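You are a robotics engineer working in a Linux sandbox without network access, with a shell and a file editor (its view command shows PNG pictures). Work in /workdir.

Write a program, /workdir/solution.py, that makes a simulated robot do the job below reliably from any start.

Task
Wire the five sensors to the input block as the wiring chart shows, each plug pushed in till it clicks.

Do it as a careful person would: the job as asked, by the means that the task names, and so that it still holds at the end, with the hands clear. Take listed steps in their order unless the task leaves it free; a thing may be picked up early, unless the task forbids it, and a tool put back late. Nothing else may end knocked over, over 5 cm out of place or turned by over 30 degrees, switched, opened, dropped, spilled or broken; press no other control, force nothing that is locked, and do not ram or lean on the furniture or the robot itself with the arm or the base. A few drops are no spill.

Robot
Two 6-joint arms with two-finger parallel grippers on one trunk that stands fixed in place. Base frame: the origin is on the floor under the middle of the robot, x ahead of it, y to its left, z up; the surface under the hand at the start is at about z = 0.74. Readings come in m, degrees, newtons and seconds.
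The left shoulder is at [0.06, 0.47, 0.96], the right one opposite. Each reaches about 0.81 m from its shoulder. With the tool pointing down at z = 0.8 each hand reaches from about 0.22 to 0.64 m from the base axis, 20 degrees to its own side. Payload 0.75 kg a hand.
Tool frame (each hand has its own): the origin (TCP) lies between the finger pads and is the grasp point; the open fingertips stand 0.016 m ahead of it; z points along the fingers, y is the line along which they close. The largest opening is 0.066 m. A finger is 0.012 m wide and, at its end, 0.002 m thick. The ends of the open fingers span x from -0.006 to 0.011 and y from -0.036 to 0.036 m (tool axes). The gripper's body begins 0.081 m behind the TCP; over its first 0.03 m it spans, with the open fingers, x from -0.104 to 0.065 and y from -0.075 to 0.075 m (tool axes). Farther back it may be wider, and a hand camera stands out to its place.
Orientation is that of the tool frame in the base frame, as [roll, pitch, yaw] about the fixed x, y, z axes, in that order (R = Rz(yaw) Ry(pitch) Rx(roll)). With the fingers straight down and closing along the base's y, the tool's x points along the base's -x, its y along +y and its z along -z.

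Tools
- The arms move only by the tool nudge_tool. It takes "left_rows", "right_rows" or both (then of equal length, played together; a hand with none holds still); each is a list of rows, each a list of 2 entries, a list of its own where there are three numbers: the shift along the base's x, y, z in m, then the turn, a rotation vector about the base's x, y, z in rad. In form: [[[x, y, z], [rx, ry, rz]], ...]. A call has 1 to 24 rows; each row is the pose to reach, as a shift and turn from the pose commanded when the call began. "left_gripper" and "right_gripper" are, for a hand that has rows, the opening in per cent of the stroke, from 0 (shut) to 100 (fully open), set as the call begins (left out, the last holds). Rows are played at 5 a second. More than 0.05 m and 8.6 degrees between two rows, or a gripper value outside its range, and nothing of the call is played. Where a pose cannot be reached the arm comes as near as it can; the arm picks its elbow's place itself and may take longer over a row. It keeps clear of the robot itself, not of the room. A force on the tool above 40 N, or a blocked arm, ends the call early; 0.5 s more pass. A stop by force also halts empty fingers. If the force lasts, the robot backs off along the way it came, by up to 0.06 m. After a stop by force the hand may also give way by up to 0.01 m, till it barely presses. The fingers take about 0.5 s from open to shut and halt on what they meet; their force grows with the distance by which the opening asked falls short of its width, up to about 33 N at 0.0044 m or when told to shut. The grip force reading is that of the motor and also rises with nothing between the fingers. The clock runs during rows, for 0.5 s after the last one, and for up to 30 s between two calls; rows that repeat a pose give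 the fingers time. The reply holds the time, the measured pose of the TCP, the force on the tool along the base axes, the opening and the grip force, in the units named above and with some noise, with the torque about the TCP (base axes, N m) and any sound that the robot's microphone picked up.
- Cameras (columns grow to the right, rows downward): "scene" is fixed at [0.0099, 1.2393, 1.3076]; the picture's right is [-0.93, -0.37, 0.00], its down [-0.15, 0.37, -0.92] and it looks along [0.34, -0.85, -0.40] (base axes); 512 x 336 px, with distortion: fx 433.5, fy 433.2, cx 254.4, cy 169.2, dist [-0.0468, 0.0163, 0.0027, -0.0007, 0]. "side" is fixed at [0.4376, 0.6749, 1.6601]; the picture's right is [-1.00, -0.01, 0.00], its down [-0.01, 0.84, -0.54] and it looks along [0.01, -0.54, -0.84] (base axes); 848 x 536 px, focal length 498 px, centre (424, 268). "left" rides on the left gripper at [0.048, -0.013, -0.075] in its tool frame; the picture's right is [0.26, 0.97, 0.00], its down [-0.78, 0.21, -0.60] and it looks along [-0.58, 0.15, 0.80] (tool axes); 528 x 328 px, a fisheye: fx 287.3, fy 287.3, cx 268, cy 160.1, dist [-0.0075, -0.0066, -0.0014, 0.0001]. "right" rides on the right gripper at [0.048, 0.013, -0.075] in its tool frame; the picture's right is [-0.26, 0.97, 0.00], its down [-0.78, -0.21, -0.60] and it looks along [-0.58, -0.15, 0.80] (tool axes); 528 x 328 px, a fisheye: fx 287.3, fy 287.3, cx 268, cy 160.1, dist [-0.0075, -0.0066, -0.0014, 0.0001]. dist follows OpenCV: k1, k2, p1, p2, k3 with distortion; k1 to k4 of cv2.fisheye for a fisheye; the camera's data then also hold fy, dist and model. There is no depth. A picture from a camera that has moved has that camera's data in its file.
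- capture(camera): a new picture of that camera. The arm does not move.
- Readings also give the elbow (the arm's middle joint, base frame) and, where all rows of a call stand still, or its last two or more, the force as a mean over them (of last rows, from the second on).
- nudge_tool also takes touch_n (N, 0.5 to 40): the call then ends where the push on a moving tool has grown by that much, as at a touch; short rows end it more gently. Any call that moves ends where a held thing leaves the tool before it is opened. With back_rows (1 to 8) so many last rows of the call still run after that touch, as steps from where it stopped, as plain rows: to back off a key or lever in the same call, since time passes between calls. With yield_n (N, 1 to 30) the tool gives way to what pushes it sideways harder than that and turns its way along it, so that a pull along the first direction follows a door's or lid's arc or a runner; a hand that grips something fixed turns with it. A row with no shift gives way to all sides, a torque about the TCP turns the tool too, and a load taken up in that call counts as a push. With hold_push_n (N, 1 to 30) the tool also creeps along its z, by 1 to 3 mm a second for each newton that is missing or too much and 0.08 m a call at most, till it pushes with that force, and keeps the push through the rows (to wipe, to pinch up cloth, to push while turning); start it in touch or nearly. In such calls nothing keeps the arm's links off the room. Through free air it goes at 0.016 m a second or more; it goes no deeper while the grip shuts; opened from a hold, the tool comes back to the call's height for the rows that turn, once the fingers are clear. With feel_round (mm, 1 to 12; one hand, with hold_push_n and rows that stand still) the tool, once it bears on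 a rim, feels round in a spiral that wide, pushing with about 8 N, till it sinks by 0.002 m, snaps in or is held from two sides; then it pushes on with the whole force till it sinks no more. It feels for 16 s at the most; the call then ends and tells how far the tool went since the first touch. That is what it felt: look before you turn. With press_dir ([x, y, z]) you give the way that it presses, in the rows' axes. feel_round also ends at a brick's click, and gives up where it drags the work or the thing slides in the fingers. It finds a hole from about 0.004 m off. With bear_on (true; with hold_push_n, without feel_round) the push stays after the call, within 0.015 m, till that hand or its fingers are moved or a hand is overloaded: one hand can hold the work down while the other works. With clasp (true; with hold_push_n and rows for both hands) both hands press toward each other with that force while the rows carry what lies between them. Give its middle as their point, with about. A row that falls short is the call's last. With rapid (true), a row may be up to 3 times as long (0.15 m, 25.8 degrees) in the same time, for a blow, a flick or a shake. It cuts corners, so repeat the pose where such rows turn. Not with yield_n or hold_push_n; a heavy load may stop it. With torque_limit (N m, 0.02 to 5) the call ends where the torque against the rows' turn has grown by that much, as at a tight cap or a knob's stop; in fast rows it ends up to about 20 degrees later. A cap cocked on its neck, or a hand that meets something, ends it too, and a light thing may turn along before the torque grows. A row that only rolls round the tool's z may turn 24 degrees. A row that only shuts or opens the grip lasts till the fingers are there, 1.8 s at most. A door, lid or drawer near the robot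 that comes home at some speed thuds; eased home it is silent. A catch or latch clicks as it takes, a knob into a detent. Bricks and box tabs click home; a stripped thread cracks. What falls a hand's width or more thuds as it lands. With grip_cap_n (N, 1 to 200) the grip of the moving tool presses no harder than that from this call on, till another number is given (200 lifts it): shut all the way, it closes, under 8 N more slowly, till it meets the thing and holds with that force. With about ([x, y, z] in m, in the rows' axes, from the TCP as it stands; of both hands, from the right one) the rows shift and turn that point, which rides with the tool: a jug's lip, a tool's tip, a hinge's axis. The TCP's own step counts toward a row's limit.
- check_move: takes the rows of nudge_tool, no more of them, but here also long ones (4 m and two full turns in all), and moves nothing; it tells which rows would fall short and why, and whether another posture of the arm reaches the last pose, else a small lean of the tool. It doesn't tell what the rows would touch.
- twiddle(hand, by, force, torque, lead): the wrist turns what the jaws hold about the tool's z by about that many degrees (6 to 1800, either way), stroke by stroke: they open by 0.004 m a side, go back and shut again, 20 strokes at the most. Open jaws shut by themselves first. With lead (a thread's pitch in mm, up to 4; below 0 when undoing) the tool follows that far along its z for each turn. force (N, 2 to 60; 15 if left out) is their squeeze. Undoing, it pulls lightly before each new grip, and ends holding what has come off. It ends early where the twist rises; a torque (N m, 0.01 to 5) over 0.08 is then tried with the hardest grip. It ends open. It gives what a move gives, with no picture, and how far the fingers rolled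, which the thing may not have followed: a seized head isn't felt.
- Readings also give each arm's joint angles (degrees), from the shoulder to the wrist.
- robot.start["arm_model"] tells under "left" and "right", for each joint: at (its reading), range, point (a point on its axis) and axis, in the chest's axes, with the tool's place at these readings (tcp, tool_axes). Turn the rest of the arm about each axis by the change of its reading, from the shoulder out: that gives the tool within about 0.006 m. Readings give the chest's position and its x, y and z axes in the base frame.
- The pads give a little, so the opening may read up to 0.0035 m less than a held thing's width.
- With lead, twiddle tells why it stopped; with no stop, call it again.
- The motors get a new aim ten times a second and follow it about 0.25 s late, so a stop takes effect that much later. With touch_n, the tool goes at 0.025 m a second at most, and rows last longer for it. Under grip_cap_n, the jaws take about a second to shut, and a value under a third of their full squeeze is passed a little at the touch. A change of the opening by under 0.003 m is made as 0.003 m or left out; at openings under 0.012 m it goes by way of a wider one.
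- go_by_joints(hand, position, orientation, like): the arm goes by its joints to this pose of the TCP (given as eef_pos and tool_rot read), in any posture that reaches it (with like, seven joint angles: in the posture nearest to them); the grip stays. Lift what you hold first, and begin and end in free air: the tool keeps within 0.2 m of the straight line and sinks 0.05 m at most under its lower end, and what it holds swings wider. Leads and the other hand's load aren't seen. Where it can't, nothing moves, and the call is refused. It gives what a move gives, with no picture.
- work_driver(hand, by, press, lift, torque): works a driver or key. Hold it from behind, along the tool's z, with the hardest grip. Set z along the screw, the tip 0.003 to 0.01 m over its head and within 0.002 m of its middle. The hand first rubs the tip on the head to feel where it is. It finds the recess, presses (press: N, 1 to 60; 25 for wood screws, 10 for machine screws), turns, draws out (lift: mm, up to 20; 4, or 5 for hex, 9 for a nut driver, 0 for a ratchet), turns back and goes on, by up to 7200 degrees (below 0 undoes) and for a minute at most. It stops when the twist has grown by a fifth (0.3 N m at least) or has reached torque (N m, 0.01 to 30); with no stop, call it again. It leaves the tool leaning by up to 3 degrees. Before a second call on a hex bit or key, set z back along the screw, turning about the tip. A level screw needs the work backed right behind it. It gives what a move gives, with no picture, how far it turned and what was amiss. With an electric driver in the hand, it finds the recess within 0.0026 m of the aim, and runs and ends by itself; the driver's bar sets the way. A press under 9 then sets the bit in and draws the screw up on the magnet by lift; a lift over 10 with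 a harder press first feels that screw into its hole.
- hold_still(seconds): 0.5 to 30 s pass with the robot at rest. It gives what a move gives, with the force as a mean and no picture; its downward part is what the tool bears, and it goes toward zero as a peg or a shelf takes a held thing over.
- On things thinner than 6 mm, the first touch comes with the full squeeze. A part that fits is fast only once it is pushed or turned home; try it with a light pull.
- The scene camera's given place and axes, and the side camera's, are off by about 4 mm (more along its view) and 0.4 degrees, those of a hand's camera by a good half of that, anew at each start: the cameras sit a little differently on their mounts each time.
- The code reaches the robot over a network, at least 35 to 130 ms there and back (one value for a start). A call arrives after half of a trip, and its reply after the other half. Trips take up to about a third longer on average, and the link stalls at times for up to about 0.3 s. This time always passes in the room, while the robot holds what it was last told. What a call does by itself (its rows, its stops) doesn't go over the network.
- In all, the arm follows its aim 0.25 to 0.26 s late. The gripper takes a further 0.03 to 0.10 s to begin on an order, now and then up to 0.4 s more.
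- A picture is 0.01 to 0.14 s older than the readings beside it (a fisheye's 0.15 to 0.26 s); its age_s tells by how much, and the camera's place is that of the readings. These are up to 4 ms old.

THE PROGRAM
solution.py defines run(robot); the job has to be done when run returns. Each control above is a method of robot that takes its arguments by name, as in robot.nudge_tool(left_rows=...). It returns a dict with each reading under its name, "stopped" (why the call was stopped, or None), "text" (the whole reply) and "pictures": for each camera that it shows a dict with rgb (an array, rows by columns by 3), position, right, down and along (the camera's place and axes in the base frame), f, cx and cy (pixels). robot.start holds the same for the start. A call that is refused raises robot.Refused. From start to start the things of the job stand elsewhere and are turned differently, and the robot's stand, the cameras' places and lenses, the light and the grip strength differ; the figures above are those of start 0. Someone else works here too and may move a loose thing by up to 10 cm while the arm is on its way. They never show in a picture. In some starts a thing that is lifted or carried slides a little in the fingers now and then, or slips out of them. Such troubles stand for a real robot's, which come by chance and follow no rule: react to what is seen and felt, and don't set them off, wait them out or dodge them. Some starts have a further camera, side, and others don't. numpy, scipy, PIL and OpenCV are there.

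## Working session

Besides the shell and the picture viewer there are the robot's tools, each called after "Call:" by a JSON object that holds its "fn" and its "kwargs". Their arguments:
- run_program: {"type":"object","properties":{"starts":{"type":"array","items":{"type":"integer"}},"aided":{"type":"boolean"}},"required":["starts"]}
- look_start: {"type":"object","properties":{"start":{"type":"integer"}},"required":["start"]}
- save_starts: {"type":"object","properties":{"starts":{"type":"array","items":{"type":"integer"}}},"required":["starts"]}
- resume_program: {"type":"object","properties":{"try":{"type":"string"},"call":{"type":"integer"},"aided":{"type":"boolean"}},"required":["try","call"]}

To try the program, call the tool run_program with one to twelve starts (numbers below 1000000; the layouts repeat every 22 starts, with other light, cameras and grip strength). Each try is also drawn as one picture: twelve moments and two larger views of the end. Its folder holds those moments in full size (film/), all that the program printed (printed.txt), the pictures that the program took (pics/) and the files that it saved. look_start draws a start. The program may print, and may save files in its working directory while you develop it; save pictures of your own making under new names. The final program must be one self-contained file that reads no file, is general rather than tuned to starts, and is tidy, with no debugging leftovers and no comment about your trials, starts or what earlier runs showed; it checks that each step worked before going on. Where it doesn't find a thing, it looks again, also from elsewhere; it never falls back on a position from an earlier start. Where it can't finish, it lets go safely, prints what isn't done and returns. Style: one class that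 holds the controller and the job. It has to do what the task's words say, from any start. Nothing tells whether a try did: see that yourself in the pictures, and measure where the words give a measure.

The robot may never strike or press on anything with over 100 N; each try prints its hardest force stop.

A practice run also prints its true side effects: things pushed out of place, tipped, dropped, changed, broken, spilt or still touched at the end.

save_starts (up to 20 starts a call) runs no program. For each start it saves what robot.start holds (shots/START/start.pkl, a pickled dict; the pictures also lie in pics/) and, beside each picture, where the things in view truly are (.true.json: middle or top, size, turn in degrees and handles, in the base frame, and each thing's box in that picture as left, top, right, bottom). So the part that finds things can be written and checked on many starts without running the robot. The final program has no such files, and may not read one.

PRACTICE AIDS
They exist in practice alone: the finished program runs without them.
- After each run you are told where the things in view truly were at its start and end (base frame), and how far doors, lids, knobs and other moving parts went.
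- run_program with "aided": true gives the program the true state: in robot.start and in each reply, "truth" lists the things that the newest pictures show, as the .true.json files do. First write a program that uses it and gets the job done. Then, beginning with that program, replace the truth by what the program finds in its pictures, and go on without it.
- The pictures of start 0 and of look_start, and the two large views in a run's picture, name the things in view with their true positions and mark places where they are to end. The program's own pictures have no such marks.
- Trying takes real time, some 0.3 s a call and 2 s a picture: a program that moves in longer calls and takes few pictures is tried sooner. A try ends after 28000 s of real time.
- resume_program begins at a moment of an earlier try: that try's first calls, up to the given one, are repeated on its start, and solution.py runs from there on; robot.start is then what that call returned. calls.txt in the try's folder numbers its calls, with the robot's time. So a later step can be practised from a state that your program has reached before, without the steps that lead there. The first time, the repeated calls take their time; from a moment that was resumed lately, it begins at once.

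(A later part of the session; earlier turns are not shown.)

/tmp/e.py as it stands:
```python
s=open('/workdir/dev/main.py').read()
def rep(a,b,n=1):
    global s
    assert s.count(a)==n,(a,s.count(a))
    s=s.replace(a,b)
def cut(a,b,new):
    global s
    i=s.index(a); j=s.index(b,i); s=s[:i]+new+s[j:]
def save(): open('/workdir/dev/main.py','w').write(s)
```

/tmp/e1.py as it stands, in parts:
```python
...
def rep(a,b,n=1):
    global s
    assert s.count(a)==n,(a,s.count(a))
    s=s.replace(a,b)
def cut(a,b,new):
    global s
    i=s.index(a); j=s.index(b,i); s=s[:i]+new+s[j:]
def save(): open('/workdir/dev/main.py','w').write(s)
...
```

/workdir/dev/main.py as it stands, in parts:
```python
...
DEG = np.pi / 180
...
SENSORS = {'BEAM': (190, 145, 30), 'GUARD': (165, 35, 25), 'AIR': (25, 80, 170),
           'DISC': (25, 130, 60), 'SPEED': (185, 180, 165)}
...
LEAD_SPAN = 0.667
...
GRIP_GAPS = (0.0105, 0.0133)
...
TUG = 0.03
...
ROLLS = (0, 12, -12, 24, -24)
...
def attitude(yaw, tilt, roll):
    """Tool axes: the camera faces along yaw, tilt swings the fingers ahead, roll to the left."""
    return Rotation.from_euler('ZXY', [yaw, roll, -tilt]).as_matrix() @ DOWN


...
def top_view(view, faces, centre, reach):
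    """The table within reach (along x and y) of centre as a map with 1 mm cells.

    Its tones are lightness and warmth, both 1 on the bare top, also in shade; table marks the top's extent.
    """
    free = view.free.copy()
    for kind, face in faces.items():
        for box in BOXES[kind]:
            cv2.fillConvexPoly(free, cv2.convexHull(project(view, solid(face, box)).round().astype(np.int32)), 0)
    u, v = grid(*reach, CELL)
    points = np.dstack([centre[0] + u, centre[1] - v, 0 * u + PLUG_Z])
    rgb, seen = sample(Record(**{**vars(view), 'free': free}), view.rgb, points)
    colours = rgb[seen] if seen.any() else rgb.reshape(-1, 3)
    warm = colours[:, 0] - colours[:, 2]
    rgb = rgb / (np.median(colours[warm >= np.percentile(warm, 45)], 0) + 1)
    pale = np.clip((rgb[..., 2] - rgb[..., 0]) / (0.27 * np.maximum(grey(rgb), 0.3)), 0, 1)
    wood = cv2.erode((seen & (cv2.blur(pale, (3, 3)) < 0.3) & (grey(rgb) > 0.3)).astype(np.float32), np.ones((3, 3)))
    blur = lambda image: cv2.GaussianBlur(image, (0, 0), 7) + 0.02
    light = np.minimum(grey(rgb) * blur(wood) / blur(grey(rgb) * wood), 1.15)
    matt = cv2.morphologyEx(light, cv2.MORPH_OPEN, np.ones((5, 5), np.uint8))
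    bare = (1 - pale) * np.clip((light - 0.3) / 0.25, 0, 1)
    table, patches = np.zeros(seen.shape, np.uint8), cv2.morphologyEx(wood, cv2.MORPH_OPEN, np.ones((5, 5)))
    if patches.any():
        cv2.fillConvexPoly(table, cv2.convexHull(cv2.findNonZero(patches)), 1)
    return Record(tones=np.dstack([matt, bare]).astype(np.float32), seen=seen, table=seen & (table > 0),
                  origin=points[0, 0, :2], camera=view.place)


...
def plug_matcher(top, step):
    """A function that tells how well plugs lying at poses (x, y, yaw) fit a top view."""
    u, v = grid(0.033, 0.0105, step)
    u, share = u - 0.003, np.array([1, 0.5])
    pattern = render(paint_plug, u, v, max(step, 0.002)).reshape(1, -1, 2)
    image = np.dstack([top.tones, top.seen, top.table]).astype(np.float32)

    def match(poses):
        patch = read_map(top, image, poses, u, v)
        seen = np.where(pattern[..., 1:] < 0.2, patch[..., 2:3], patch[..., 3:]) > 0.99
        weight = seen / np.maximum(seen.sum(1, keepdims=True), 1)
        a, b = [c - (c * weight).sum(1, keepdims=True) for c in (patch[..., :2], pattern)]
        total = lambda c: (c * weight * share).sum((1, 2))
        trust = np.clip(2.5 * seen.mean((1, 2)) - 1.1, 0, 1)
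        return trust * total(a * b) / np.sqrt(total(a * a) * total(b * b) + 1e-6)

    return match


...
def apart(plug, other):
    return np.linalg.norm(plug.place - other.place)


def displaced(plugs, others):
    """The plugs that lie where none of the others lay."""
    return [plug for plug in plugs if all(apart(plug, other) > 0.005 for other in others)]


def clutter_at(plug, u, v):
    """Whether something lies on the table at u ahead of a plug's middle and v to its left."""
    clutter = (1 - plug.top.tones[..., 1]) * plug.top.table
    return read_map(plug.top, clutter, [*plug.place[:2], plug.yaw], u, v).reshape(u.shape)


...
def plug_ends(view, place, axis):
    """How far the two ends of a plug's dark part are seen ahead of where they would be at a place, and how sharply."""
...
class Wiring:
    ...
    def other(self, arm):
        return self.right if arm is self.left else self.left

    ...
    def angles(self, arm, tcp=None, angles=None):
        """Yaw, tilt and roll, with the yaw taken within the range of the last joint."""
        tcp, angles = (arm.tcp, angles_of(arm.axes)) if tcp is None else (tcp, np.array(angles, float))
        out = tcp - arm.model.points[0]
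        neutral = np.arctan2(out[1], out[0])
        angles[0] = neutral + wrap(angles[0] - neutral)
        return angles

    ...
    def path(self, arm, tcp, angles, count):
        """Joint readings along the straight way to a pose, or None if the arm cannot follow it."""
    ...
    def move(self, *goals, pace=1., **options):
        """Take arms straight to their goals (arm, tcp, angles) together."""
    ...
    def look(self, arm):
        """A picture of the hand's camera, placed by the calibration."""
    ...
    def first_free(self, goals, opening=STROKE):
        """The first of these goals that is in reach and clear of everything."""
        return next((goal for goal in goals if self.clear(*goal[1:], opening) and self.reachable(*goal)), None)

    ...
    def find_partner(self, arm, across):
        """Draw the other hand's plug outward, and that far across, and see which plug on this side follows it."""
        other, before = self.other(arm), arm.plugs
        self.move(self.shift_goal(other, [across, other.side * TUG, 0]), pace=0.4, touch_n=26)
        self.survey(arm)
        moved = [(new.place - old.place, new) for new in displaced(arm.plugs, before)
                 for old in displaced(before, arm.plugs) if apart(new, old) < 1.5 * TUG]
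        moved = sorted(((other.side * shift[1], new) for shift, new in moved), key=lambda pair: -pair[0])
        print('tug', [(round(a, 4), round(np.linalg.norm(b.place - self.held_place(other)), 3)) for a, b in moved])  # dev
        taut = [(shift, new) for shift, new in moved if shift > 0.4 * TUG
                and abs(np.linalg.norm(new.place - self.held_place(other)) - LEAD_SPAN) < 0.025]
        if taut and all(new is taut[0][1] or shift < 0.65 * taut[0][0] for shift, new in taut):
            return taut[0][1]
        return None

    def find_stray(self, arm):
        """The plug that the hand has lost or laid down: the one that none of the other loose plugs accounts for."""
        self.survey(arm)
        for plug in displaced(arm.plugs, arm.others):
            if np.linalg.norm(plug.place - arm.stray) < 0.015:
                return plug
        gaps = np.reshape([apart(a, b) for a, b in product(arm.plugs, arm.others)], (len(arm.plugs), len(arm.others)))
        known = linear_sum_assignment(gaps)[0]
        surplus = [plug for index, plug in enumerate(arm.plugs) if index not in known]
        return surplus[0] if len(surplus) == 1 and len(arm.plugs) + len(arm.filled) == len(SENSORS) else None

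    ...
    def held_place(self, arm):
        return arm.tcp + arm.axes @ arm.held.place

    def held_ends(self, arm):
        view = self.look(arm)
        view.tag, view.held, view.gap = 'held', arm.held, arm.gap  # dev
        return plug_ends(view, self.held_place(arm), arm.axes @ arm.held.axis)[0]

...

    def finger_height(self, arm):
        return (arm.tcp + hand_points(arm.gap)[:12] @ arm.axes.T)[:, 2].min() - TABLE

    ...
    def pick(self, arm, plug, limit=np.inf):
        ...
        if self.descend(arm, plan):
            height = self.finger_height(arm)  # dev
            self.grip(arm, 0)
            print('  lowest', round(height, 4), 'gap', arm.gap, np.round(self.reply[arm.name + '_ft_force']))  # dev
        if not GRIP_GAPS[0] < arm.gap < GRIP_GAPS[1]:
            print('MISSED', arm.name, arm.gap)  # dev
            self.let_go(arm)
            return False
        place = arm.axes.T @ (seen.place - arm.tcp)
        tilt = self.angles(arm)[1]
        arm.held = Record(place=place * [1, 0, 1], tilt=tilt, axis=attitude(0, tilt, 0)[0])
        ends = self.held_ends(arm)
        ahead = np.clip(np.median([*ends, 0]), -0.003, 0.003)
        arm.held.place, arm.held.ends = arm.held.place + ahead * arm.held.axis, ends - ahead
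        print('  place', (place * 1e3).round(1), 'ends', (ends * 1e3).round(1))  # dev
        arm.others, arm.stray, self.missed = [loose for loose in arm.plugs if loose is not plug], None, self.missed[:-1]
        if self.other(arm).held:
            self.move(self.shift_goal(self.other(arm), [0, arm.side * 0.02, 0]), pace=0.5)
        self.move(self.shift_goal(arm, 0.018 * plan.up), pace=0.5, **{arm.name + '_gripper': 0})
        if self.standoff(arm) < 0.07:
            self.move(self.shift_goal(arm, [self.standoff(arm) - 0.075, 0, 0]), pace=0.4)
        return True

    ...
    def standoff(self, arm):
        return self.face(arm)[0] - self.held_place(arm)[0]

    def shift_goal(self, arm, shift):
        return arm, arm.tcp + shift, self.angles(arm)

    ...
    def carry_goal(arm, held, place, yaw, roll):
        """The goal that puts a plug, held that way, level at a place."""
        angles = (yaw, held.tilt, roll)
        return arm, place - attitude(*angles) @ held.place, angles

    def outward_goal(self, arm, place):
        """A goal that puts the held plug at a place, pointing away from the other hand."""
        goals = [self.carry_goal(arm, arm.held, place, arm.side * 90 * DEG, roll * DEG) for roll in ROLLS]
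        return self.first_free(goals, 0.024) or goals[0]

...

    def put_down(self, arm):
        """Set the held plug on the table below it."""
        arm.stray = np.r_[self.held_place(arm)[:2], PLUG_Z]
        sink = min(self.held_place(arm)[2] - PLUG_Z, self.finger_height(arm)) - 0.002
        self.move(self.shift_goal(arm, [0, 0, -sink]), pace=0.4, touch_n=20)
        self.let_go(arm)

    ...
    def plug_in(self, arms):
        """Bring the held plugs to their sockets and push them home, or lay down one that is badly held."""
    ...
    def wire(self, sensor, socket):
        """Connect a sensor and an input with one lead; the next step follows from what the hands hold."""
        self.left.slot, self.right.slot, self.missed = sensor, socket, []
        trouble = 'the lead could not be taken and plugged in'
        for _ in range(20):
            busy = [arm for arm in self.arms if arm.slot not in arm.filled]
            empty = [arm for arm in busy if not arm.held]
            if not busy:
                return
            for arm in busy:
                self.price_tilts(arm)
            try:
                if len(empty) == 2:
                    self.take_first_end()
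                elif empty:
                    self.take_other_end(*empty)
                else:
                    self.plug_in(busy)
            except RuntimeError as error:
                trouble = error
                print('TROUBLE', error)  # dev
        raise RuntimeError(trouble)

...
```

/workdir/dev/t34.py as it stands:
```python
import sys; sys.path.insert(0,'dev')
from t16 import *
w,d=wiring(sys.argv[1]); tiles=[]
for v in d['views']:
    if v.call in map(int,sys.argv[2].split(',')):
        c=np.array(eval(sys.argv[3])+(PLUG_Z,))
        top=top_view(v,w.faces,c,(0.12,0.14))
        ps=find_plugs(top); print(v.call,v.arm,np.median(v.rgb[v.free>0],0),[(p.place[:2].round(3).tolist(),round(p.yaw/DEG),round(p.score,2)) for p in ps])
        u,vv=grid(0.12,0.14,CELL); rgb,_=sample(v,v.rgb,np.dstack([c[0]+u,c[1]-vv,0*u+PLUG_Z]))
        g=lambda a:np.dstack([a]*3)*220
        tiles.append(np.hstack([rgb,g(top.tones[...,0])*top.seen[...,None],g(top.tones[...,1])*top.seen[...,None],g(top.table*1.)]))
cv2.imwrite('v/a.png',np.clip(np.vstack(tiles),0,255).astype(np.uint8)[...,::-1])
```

View /workdir/v/a.png

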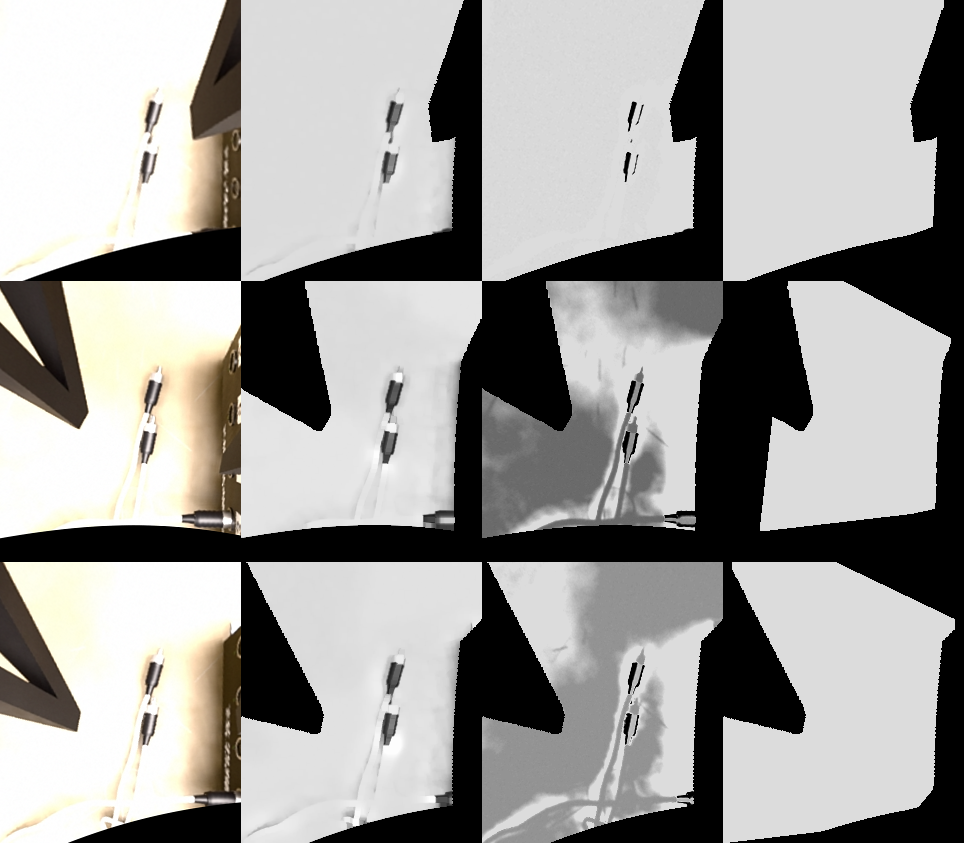

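```bash
cd /workdir && cat /tmp/e.py - > /tmp/e1.py <<'EOF'
rep('''    Its tones are lightness and warmth, both 1 on the bare top, also in shade; table marks the top's extent.
''','''    Its tones are lightness and warmth, both 1 on the bare top, also in shade; table marks the top's extent,
    and washed is the part of the picture that is too bright to show colours.
''')
rep('''                  origin=points[0, 0, :2], camera=view.place)''','''                  washed=np.mean(colours[:, 1] > 250), origin=points[0, 0, :2], camera=view.place)''')
rep("np.array([1, 0.5])\n","np.array([1, 0.5 * (1 - top.washed) ** 2])\n")
rep('''        arm.held = Record(place=place * [1, 0, 1], tilt=tilt, axis=attitude(0, tilt, 0)[0])
        ends = self.held_ends(arm)
        ahead = np.clip(np.median([*ends, 0]), -0.003, 0.003)
        arm.held.place, arm.held.ends = arm.held.place + ahead * arm.held.axis, ends - ahead
        print('  place', (place * 1e3).round(1), 'ends', (ends * 1e3).round(1))  # dev
''','''        self.gauge(arm, seen)
''')
rep('''        place = arm.axes.T @ (seen.place - arm.tcp)
        tilt = self.angles(arm)[1]
''','')
cut('''    def held_ends(self, arm):''','''    def finger_height''','''    def held_ends(self, arm, view):
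        view.tag, view.held, view.gap = 'held', arm.held, arm.gap  # dev
        return plug_ends(view, self.held_place(arm), arm.axes @ arm.held.axis)[0]

    def gauge(self, arm, plug):
        """Measure how the gripped plug sits in the fingers; where its dark part looks too long, its pin is raised."""
        view, tilt = self.look(arm), self.angles(arm)[1]
        axis, _, up = attitude(0, tilt, 0)
        arm.held = Record(place=arm.axes.T @ (plug.place - arm.tcp) * [1, 0, 1], tilt=tilt, axis=axis)
        rear, front = self.held_ends(arm, view)
        print('  place', (arm.axes.T @ (plug.place - arm.tcp) * 1e3).round(1), 'ends', (np.r_[rear, front] * 1e3).round(1))  # dev
        arm.held.place += np.clip(np.median([rear, front, 0]), -0.003, 0.003) * axis
        arm.held.place += np.clip(front - rear - 0.0005, 0, 0.003) * up
        arm.held.ends = self.held_ends(arm, view)

    def firm(self, arm):
        """Whether the plug still sits in the fingers as it was taken; a lead may hide one of its ends."""
        slide = self.held_ends(arm, self.look(arm)) - arm.held.ends
        print('firm', arm.name, (slide * 1e3).round(1), arm.gap)  # dev
        return GRIP_GAPS[0] < arm.gap < GRIP_GAPS[1] and np.abs(slide).min() < 0.001

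''')
rep('''def clutter_at(''','''def match_up(plugs, others):
    """Pairs of a plug and one of the others, chosen so that they lie closest in all."""
    gaps = np.reshape([apart(*pair) ** 2 for pair in product(plugs, others)], (len(plugs), len(others)))
    return [(plugs[i], others[j]) for i, j in zip(*linear_sum_assignment(np.minimum(gaps, 0.15 ** 2)))]


def clutter_at(''')
rep('''        self.move(self.shift_goal(other, [across, other.side * TUG, 0]), pace=0.4, touch_n=26)
''','''        self.move(self.draw_goal(other, [across, other.side * TUG, 0]), pace=0.4, touch_n=26)
''')
rep('''        moved = [(new.place - old.place, new) for new in displaced(arm.plugs, before)
                 for old in displaced(before, arm.plugs) if apart(new, old) < 1.5 * TUG]
        moved = sorted(((other.side * shift[1], new) for shift, new in moved), key=lambda pair: -pair[0])
''','''        pairs = match_up(displaced(arm.plugs, before), displaced(before, arm.plugs))
        moved = sorted(((other.side * (new.place - old.place)[1], new) for new, old in pairs
                        if apart(new, old) < 1.5 * TUG), key=lambda pair: -pair[0])
''')
rep('''        gaps = np.reshape([apart(a, b) for a, b in product(arm.plugs, arm.others)], (len(arm.plugs), len(arm.others)))
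        known = linear_sum_assignment(gaps)[0]
        surplus = [plug for index, plug in enumerate(arm.plugs) if index not in known]
''','''        pairs = match_up(arm.plugs, arm.others)
        surplus = [plug for plug in arm.plugs if all(plug is not known for known, _ in pairs)]
''')
rep("self.move(self.shift_goal(arm, [self.standoff(arm) - 0.075, 0, 0]), pace=0.4)","self.move(self.draw_goal(arm, [self.standoff(arm) - 0.075, 0, 0]), pace=0.4)")
rep('''    def outward_goal(self''','''    def draw_goal(self, arm, shift):
        """The goal that shifts the held plug, rolled about its axis where the arm cannot follow otherwise."""
        goal = self.shift_goal(arm, shift)
        rolled = (self.carry_goal(arm, arm.held, self.held_place(arm) + shift, goal[2][0], roll * DEG) for roll in ROLLS)
        return goal if self.path(*goal, 2) else self.first_free(rolled, 0.024) or goal

    def outward_goal(self''')
rep('''    def put_down(self''','''    def on_one_lead(self):
        """False where the hands can draw the held plugs farther apart than a lead is long."""
        between = lambda: self.held_place(self.left) - self.held_place(self.right)
        span = np.linalg.norm(between())
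        stretch = between() * ((LEAD_SPAN + 0.04) / span - 1)
        for share in (0.5, 1, 0):
            shifts = ((self.left, share * stretch), (self.right, (share - 1) * stretch))
            goals = [self.shift_goal(*shift) for shift in shifts]
            if span > LEAD_SPAN - 0.09 and all(self.first_free([goal], 0.024) for goal in goals):
                print('  before', round(span, 4), share, self.left.force.round(), self.right.force.round())  # dev
                self.move(*goals, pace=0.5, touch_n=26)
                span = np.linalg.norm(between())
                print('stretch', round(span, 4), self.left.force.round(), self.right.force.round(), (self.reply['stopped'] or '')[:70])  # dev
                self.move(*[self.shift_goal(arm, -shift) for arm, shift in shifts], pace=0.6)
                break
        return span < LEAD_SPAN + 0.022

    def put_down(self''')
rep('''                else:
                    self.plug_in(busy)
''','''                elif len(busy) == 1 or len(self.left.filled) == len(SENSORS) - 1 or self.on_one_lead():
                    self.plug_in(busy)
                else:
                    print('TROUBLE two leads')  # dev
                    for arm in busy:
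                        self.put_down(arm)
''')
save()
EOF
python3 /tmp/e1.py; python3 dev/t34.py 023_start218 294,308,310,495 "(0.47,-0.16)";  python3 dev/t34.py 023_start215 147,149,151,153,155,157,159,160,162,164 "(0.33,0.36)"
```

```text
294 right [255. 255. 254.] [([0.504, -0.191], -74, np.float64(0.92)), ([0.499, -0.14], -79, np.float64(0.86))]
308 right [255. 255. 247.] [([0.504, -0.192], -75, np.float64(0.94)), ([0.498, -0.142], -79, np.float64(0.86))]
310 right [255. 255. 253.] [([0.504, -0.192], -74, np.float64(0.94)), ([0.499, -0.141], -79, np.float64(0.85))]
495 right [255. 255. 254.] [([0.385, -0.216], 85, np.float64(0.86)), ([0.552, -0.134], -103, np.float64(0.66))]
147 left [231. 219. 188.] [([0.243, 0.379], 90, np.float64(0.91)), ([0.287, 0.456], 89, np.float64(0.89)), ([0.337, 0.361], 106, np.float64(0.76)), ([0.33, 0.325], 95, np.float64(0.68))]
160 left [230. 218. 187.] [([0.243, 0.378], 90, np.float64(0.91)), ([0.286, 0.455], 88, np.float64(0.88)), ([0.331, 0.319], 92, np.float64(0.79)), ([0.347, 0.345], 92, np.float64(0.72))]
162 left [217. 204. 177.] [([0.286, 0.454], 90, np.float64(0.92)), ([0.346, 0.341], 93, np.float64(0.8)), ([0.331, 0.322], 92, np.float64(0.66))]
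164 left [236. 225. 196.] [([0.286, 0.453], 89, np.float64(0.92)), ([0.346, 0.342], 92, np.float64(0.8)), ([0.33, 0.322], 92, np.float64(0.65))]
```

Call:
{"fn": "save_starts", "kwargs": {"starts": [300,301,302,303,304,305,306,307,308,309,310,311,312,313,314,315,316,317,318,319]}}

```text
shots/300: start.pkl, pics/000_scene.true.json, pics/000_right.true.json, pics/000_left.true.json, pics/000_side.true.json
shots/301: start.pkl, pics/000_scene.true.json, pics/000_right.true.json, pics/000_left.true.json, pics/000_side.true.json
shots/302: start.pkl, pics/000_scene.true.json, pics/000_right.true.json, pics/000_left.true.json, pics/000_side.true.json
shots/303: start.pkl, pics/000_scene.true.json, pics/000_right.true.json, pics/000_left.true.json, pics/000_side.true.json
shots/304: start.pkl, pics/000_scene.true.json, pics/000_right.true.json, pics/000_left.true.json, pics/000_side.true.json
shots/305: start.pkl, pics/000_scene.true.json, pics/000_right.true.json, pics/000_left.true.json, pics/000_side.true.json
shots/306: start.pkl, pics/000_scene.true.json, pics/000_right.true.json, pics/000_left.true.json, pics/000_side.true.json
shots/307: start.pkl, pics/000_scene.true.json, pics/000_right.true.json, pics/000_left.true.json, pics/000_side.true.json
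shots/308: start.pkl, pics/000_scene.true.json, pics/000_right.true.json, pics/000_left.true.json, pics/000_side.true.json
shots/309: start.pkl, pics/000_scene.true.json, pics/000_right.true.json, pics/000_left.true.json, pics/000_side.true.json
shots/310: start.pkl, pics/000_scene.true.json, pics/000_right.true.json, pics/000_left.true.json, pics/000_side.true.json
shots/311: start.pkl, pics/000_scene.true.json, pics/000_right.true.json, pics/000_left.true.json, pics/000_side.true.json
shots/312: start.pkl, pics/000_scene.true.json, pics/000_right.true.json, pics/000_left.true.json, pics/000_side.true.json
shots/313: start.pkl, pics/000_scene.true.json, pics/000_right.true.json, pics/000_left.true.json, pics/000_side.true.json
shots/314: start.pkl, pics/000_scene.true.json, pics/000_right.true.json, pics/000_left.true.json, pics/000_side.true.json
shots/315: start.pkl, pics/000_scene.true.json, pics/000_right.true.json, pics/000_left.true.json, pics/000_side.true.json
shots/316: start.pkl, pics/000_scene.true.json, pics/000_right.true.json, pics/000_left.true.json, pics/000_side.true.json
shots/317: start.pkl, pics/000_scene.true.json, pics/000_right.true.json, pics/000_left.true.json, pics/000_side.true.json
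shots/318: start.pkl, pics/000_scene.true.json, pics/000_right.true.json, pics/000_left.true.json, pics/000_side.true.json
shots/319: start.pkl, pics/000_scene.true.json, pics/000_right.true.json, pics/000_left.true.json, pics/000_side.true.json
```

```bash
cd /workdir; ls; wc -l dev/main.py; cat build.sh; cat dev/wrap.py; cat sum.sh; cat lg.sh
```

```text
__pycache__
build.sh
dev
lg.sh
mont.py
pics
runs
shots
show.py
solution.py
start0
sum.sh
v
1356 dev/main.py
#!/bin/bash
grep -v '# dev$' /workdir/dev/main.py > /workdir/solution.py
python3 -m py_compile /workdir/solution.py && awk 'length>120 {print "long", FNR}' /workdir/solution.py; wc -l /workdir/solution.py; grep -n 'print(' /workdir/solution.py
import sys; sys.path.insert(0,'/workdir/dev')
import main, rec, traceback, numpy as np
def run(robot):
    r=rec.Rec(robot); w=main.Wiring(r); views=[]; log=open('log.txt','w')
    def say(*a):
        print(f'[{len(r.log)}]',*a,file=log,flush=True)
        if str(a[0]).startswith(('Not','Stopped','TROUBLE','LAY','MISSED','NO CLICK','stray')): print(f'[{len(r.log)}]',*a)
    main.print=say
    look=w.look
    def look2(arm,*a,**k):
        v=look(arm,*a,**k); views.append((len(r.log),arm.name,v)); return v
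    w.look=look2
    move=w.move
    def move2(*g,**k):
        n=len(r.log); ok=move(*g,**k)
        main.print('   move',len(r.log)-n,ok,[(a.name,p.round(3).tolist(),np.degrees(o).round().tolist(),((a.tcp-p)*1e3).round(1).tolist()) for a,p,o in g],w.reply['stopped'] or '',w.reply.get('heard','')); return ok
    w.move=move2
    try: w.work()
    except Exception: traceback.print_exc(file=sys.stdout)
    finally:
        r.save(dict(faces=w.faces,chart=w.chart,arms=[{k:v for k,v in vars(a).items() if k not in('studied','plugs','others','table')} for a in w.arms],views=[(i,n,{k:x for k,x in vars(v).items() if k not in('rgb','free')}) for i,n,v in views]))
#!/bin/bash
# sum.sh batch : one line of near-failure counts per run
for r in runs/$1_*; do f=$r/log.txt
echo "${r#runs/} tugs $(grep -c '\] tug' $f) empty $(grep -c 'tug \[\]' $f) picks $(grep -c '\] pick' $f) none $(grep -c 'pick [a-z]* None' $f) rakes $(grep '\] pick' $f | grep -vc 'float64(0.0)))$\|None') missed $(grep -c MISSED $f) noclick $(grep -c 'NO CLICK' $f) lay $(grep -c LAY $f) trouble $(grep -c TROUBLE $f) calib $(grep -c calibrated $f) rechecks $(grep -c recheck $f)"; done
python3 dev/stops.py $(cd runs; ls -d $1_*) | cut -c1-150
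#!/bin/bash
# lg.sh run [pattern]
f=$(ls -d runs/*$1 | tail -1)/log.txt
grep -v "   move" $f | sed 's/np.float64//g; s/array//g; s/; the commanded pose is now the measured one//; s/stopped in row [0-9]* (\(left\|right\) hand)://' | sed -E 's/([0-9]\.[0-9]{4})[0-9]+/\1/g' | grep -E "${2:-.}" | cut -c1-${3:-230}
```

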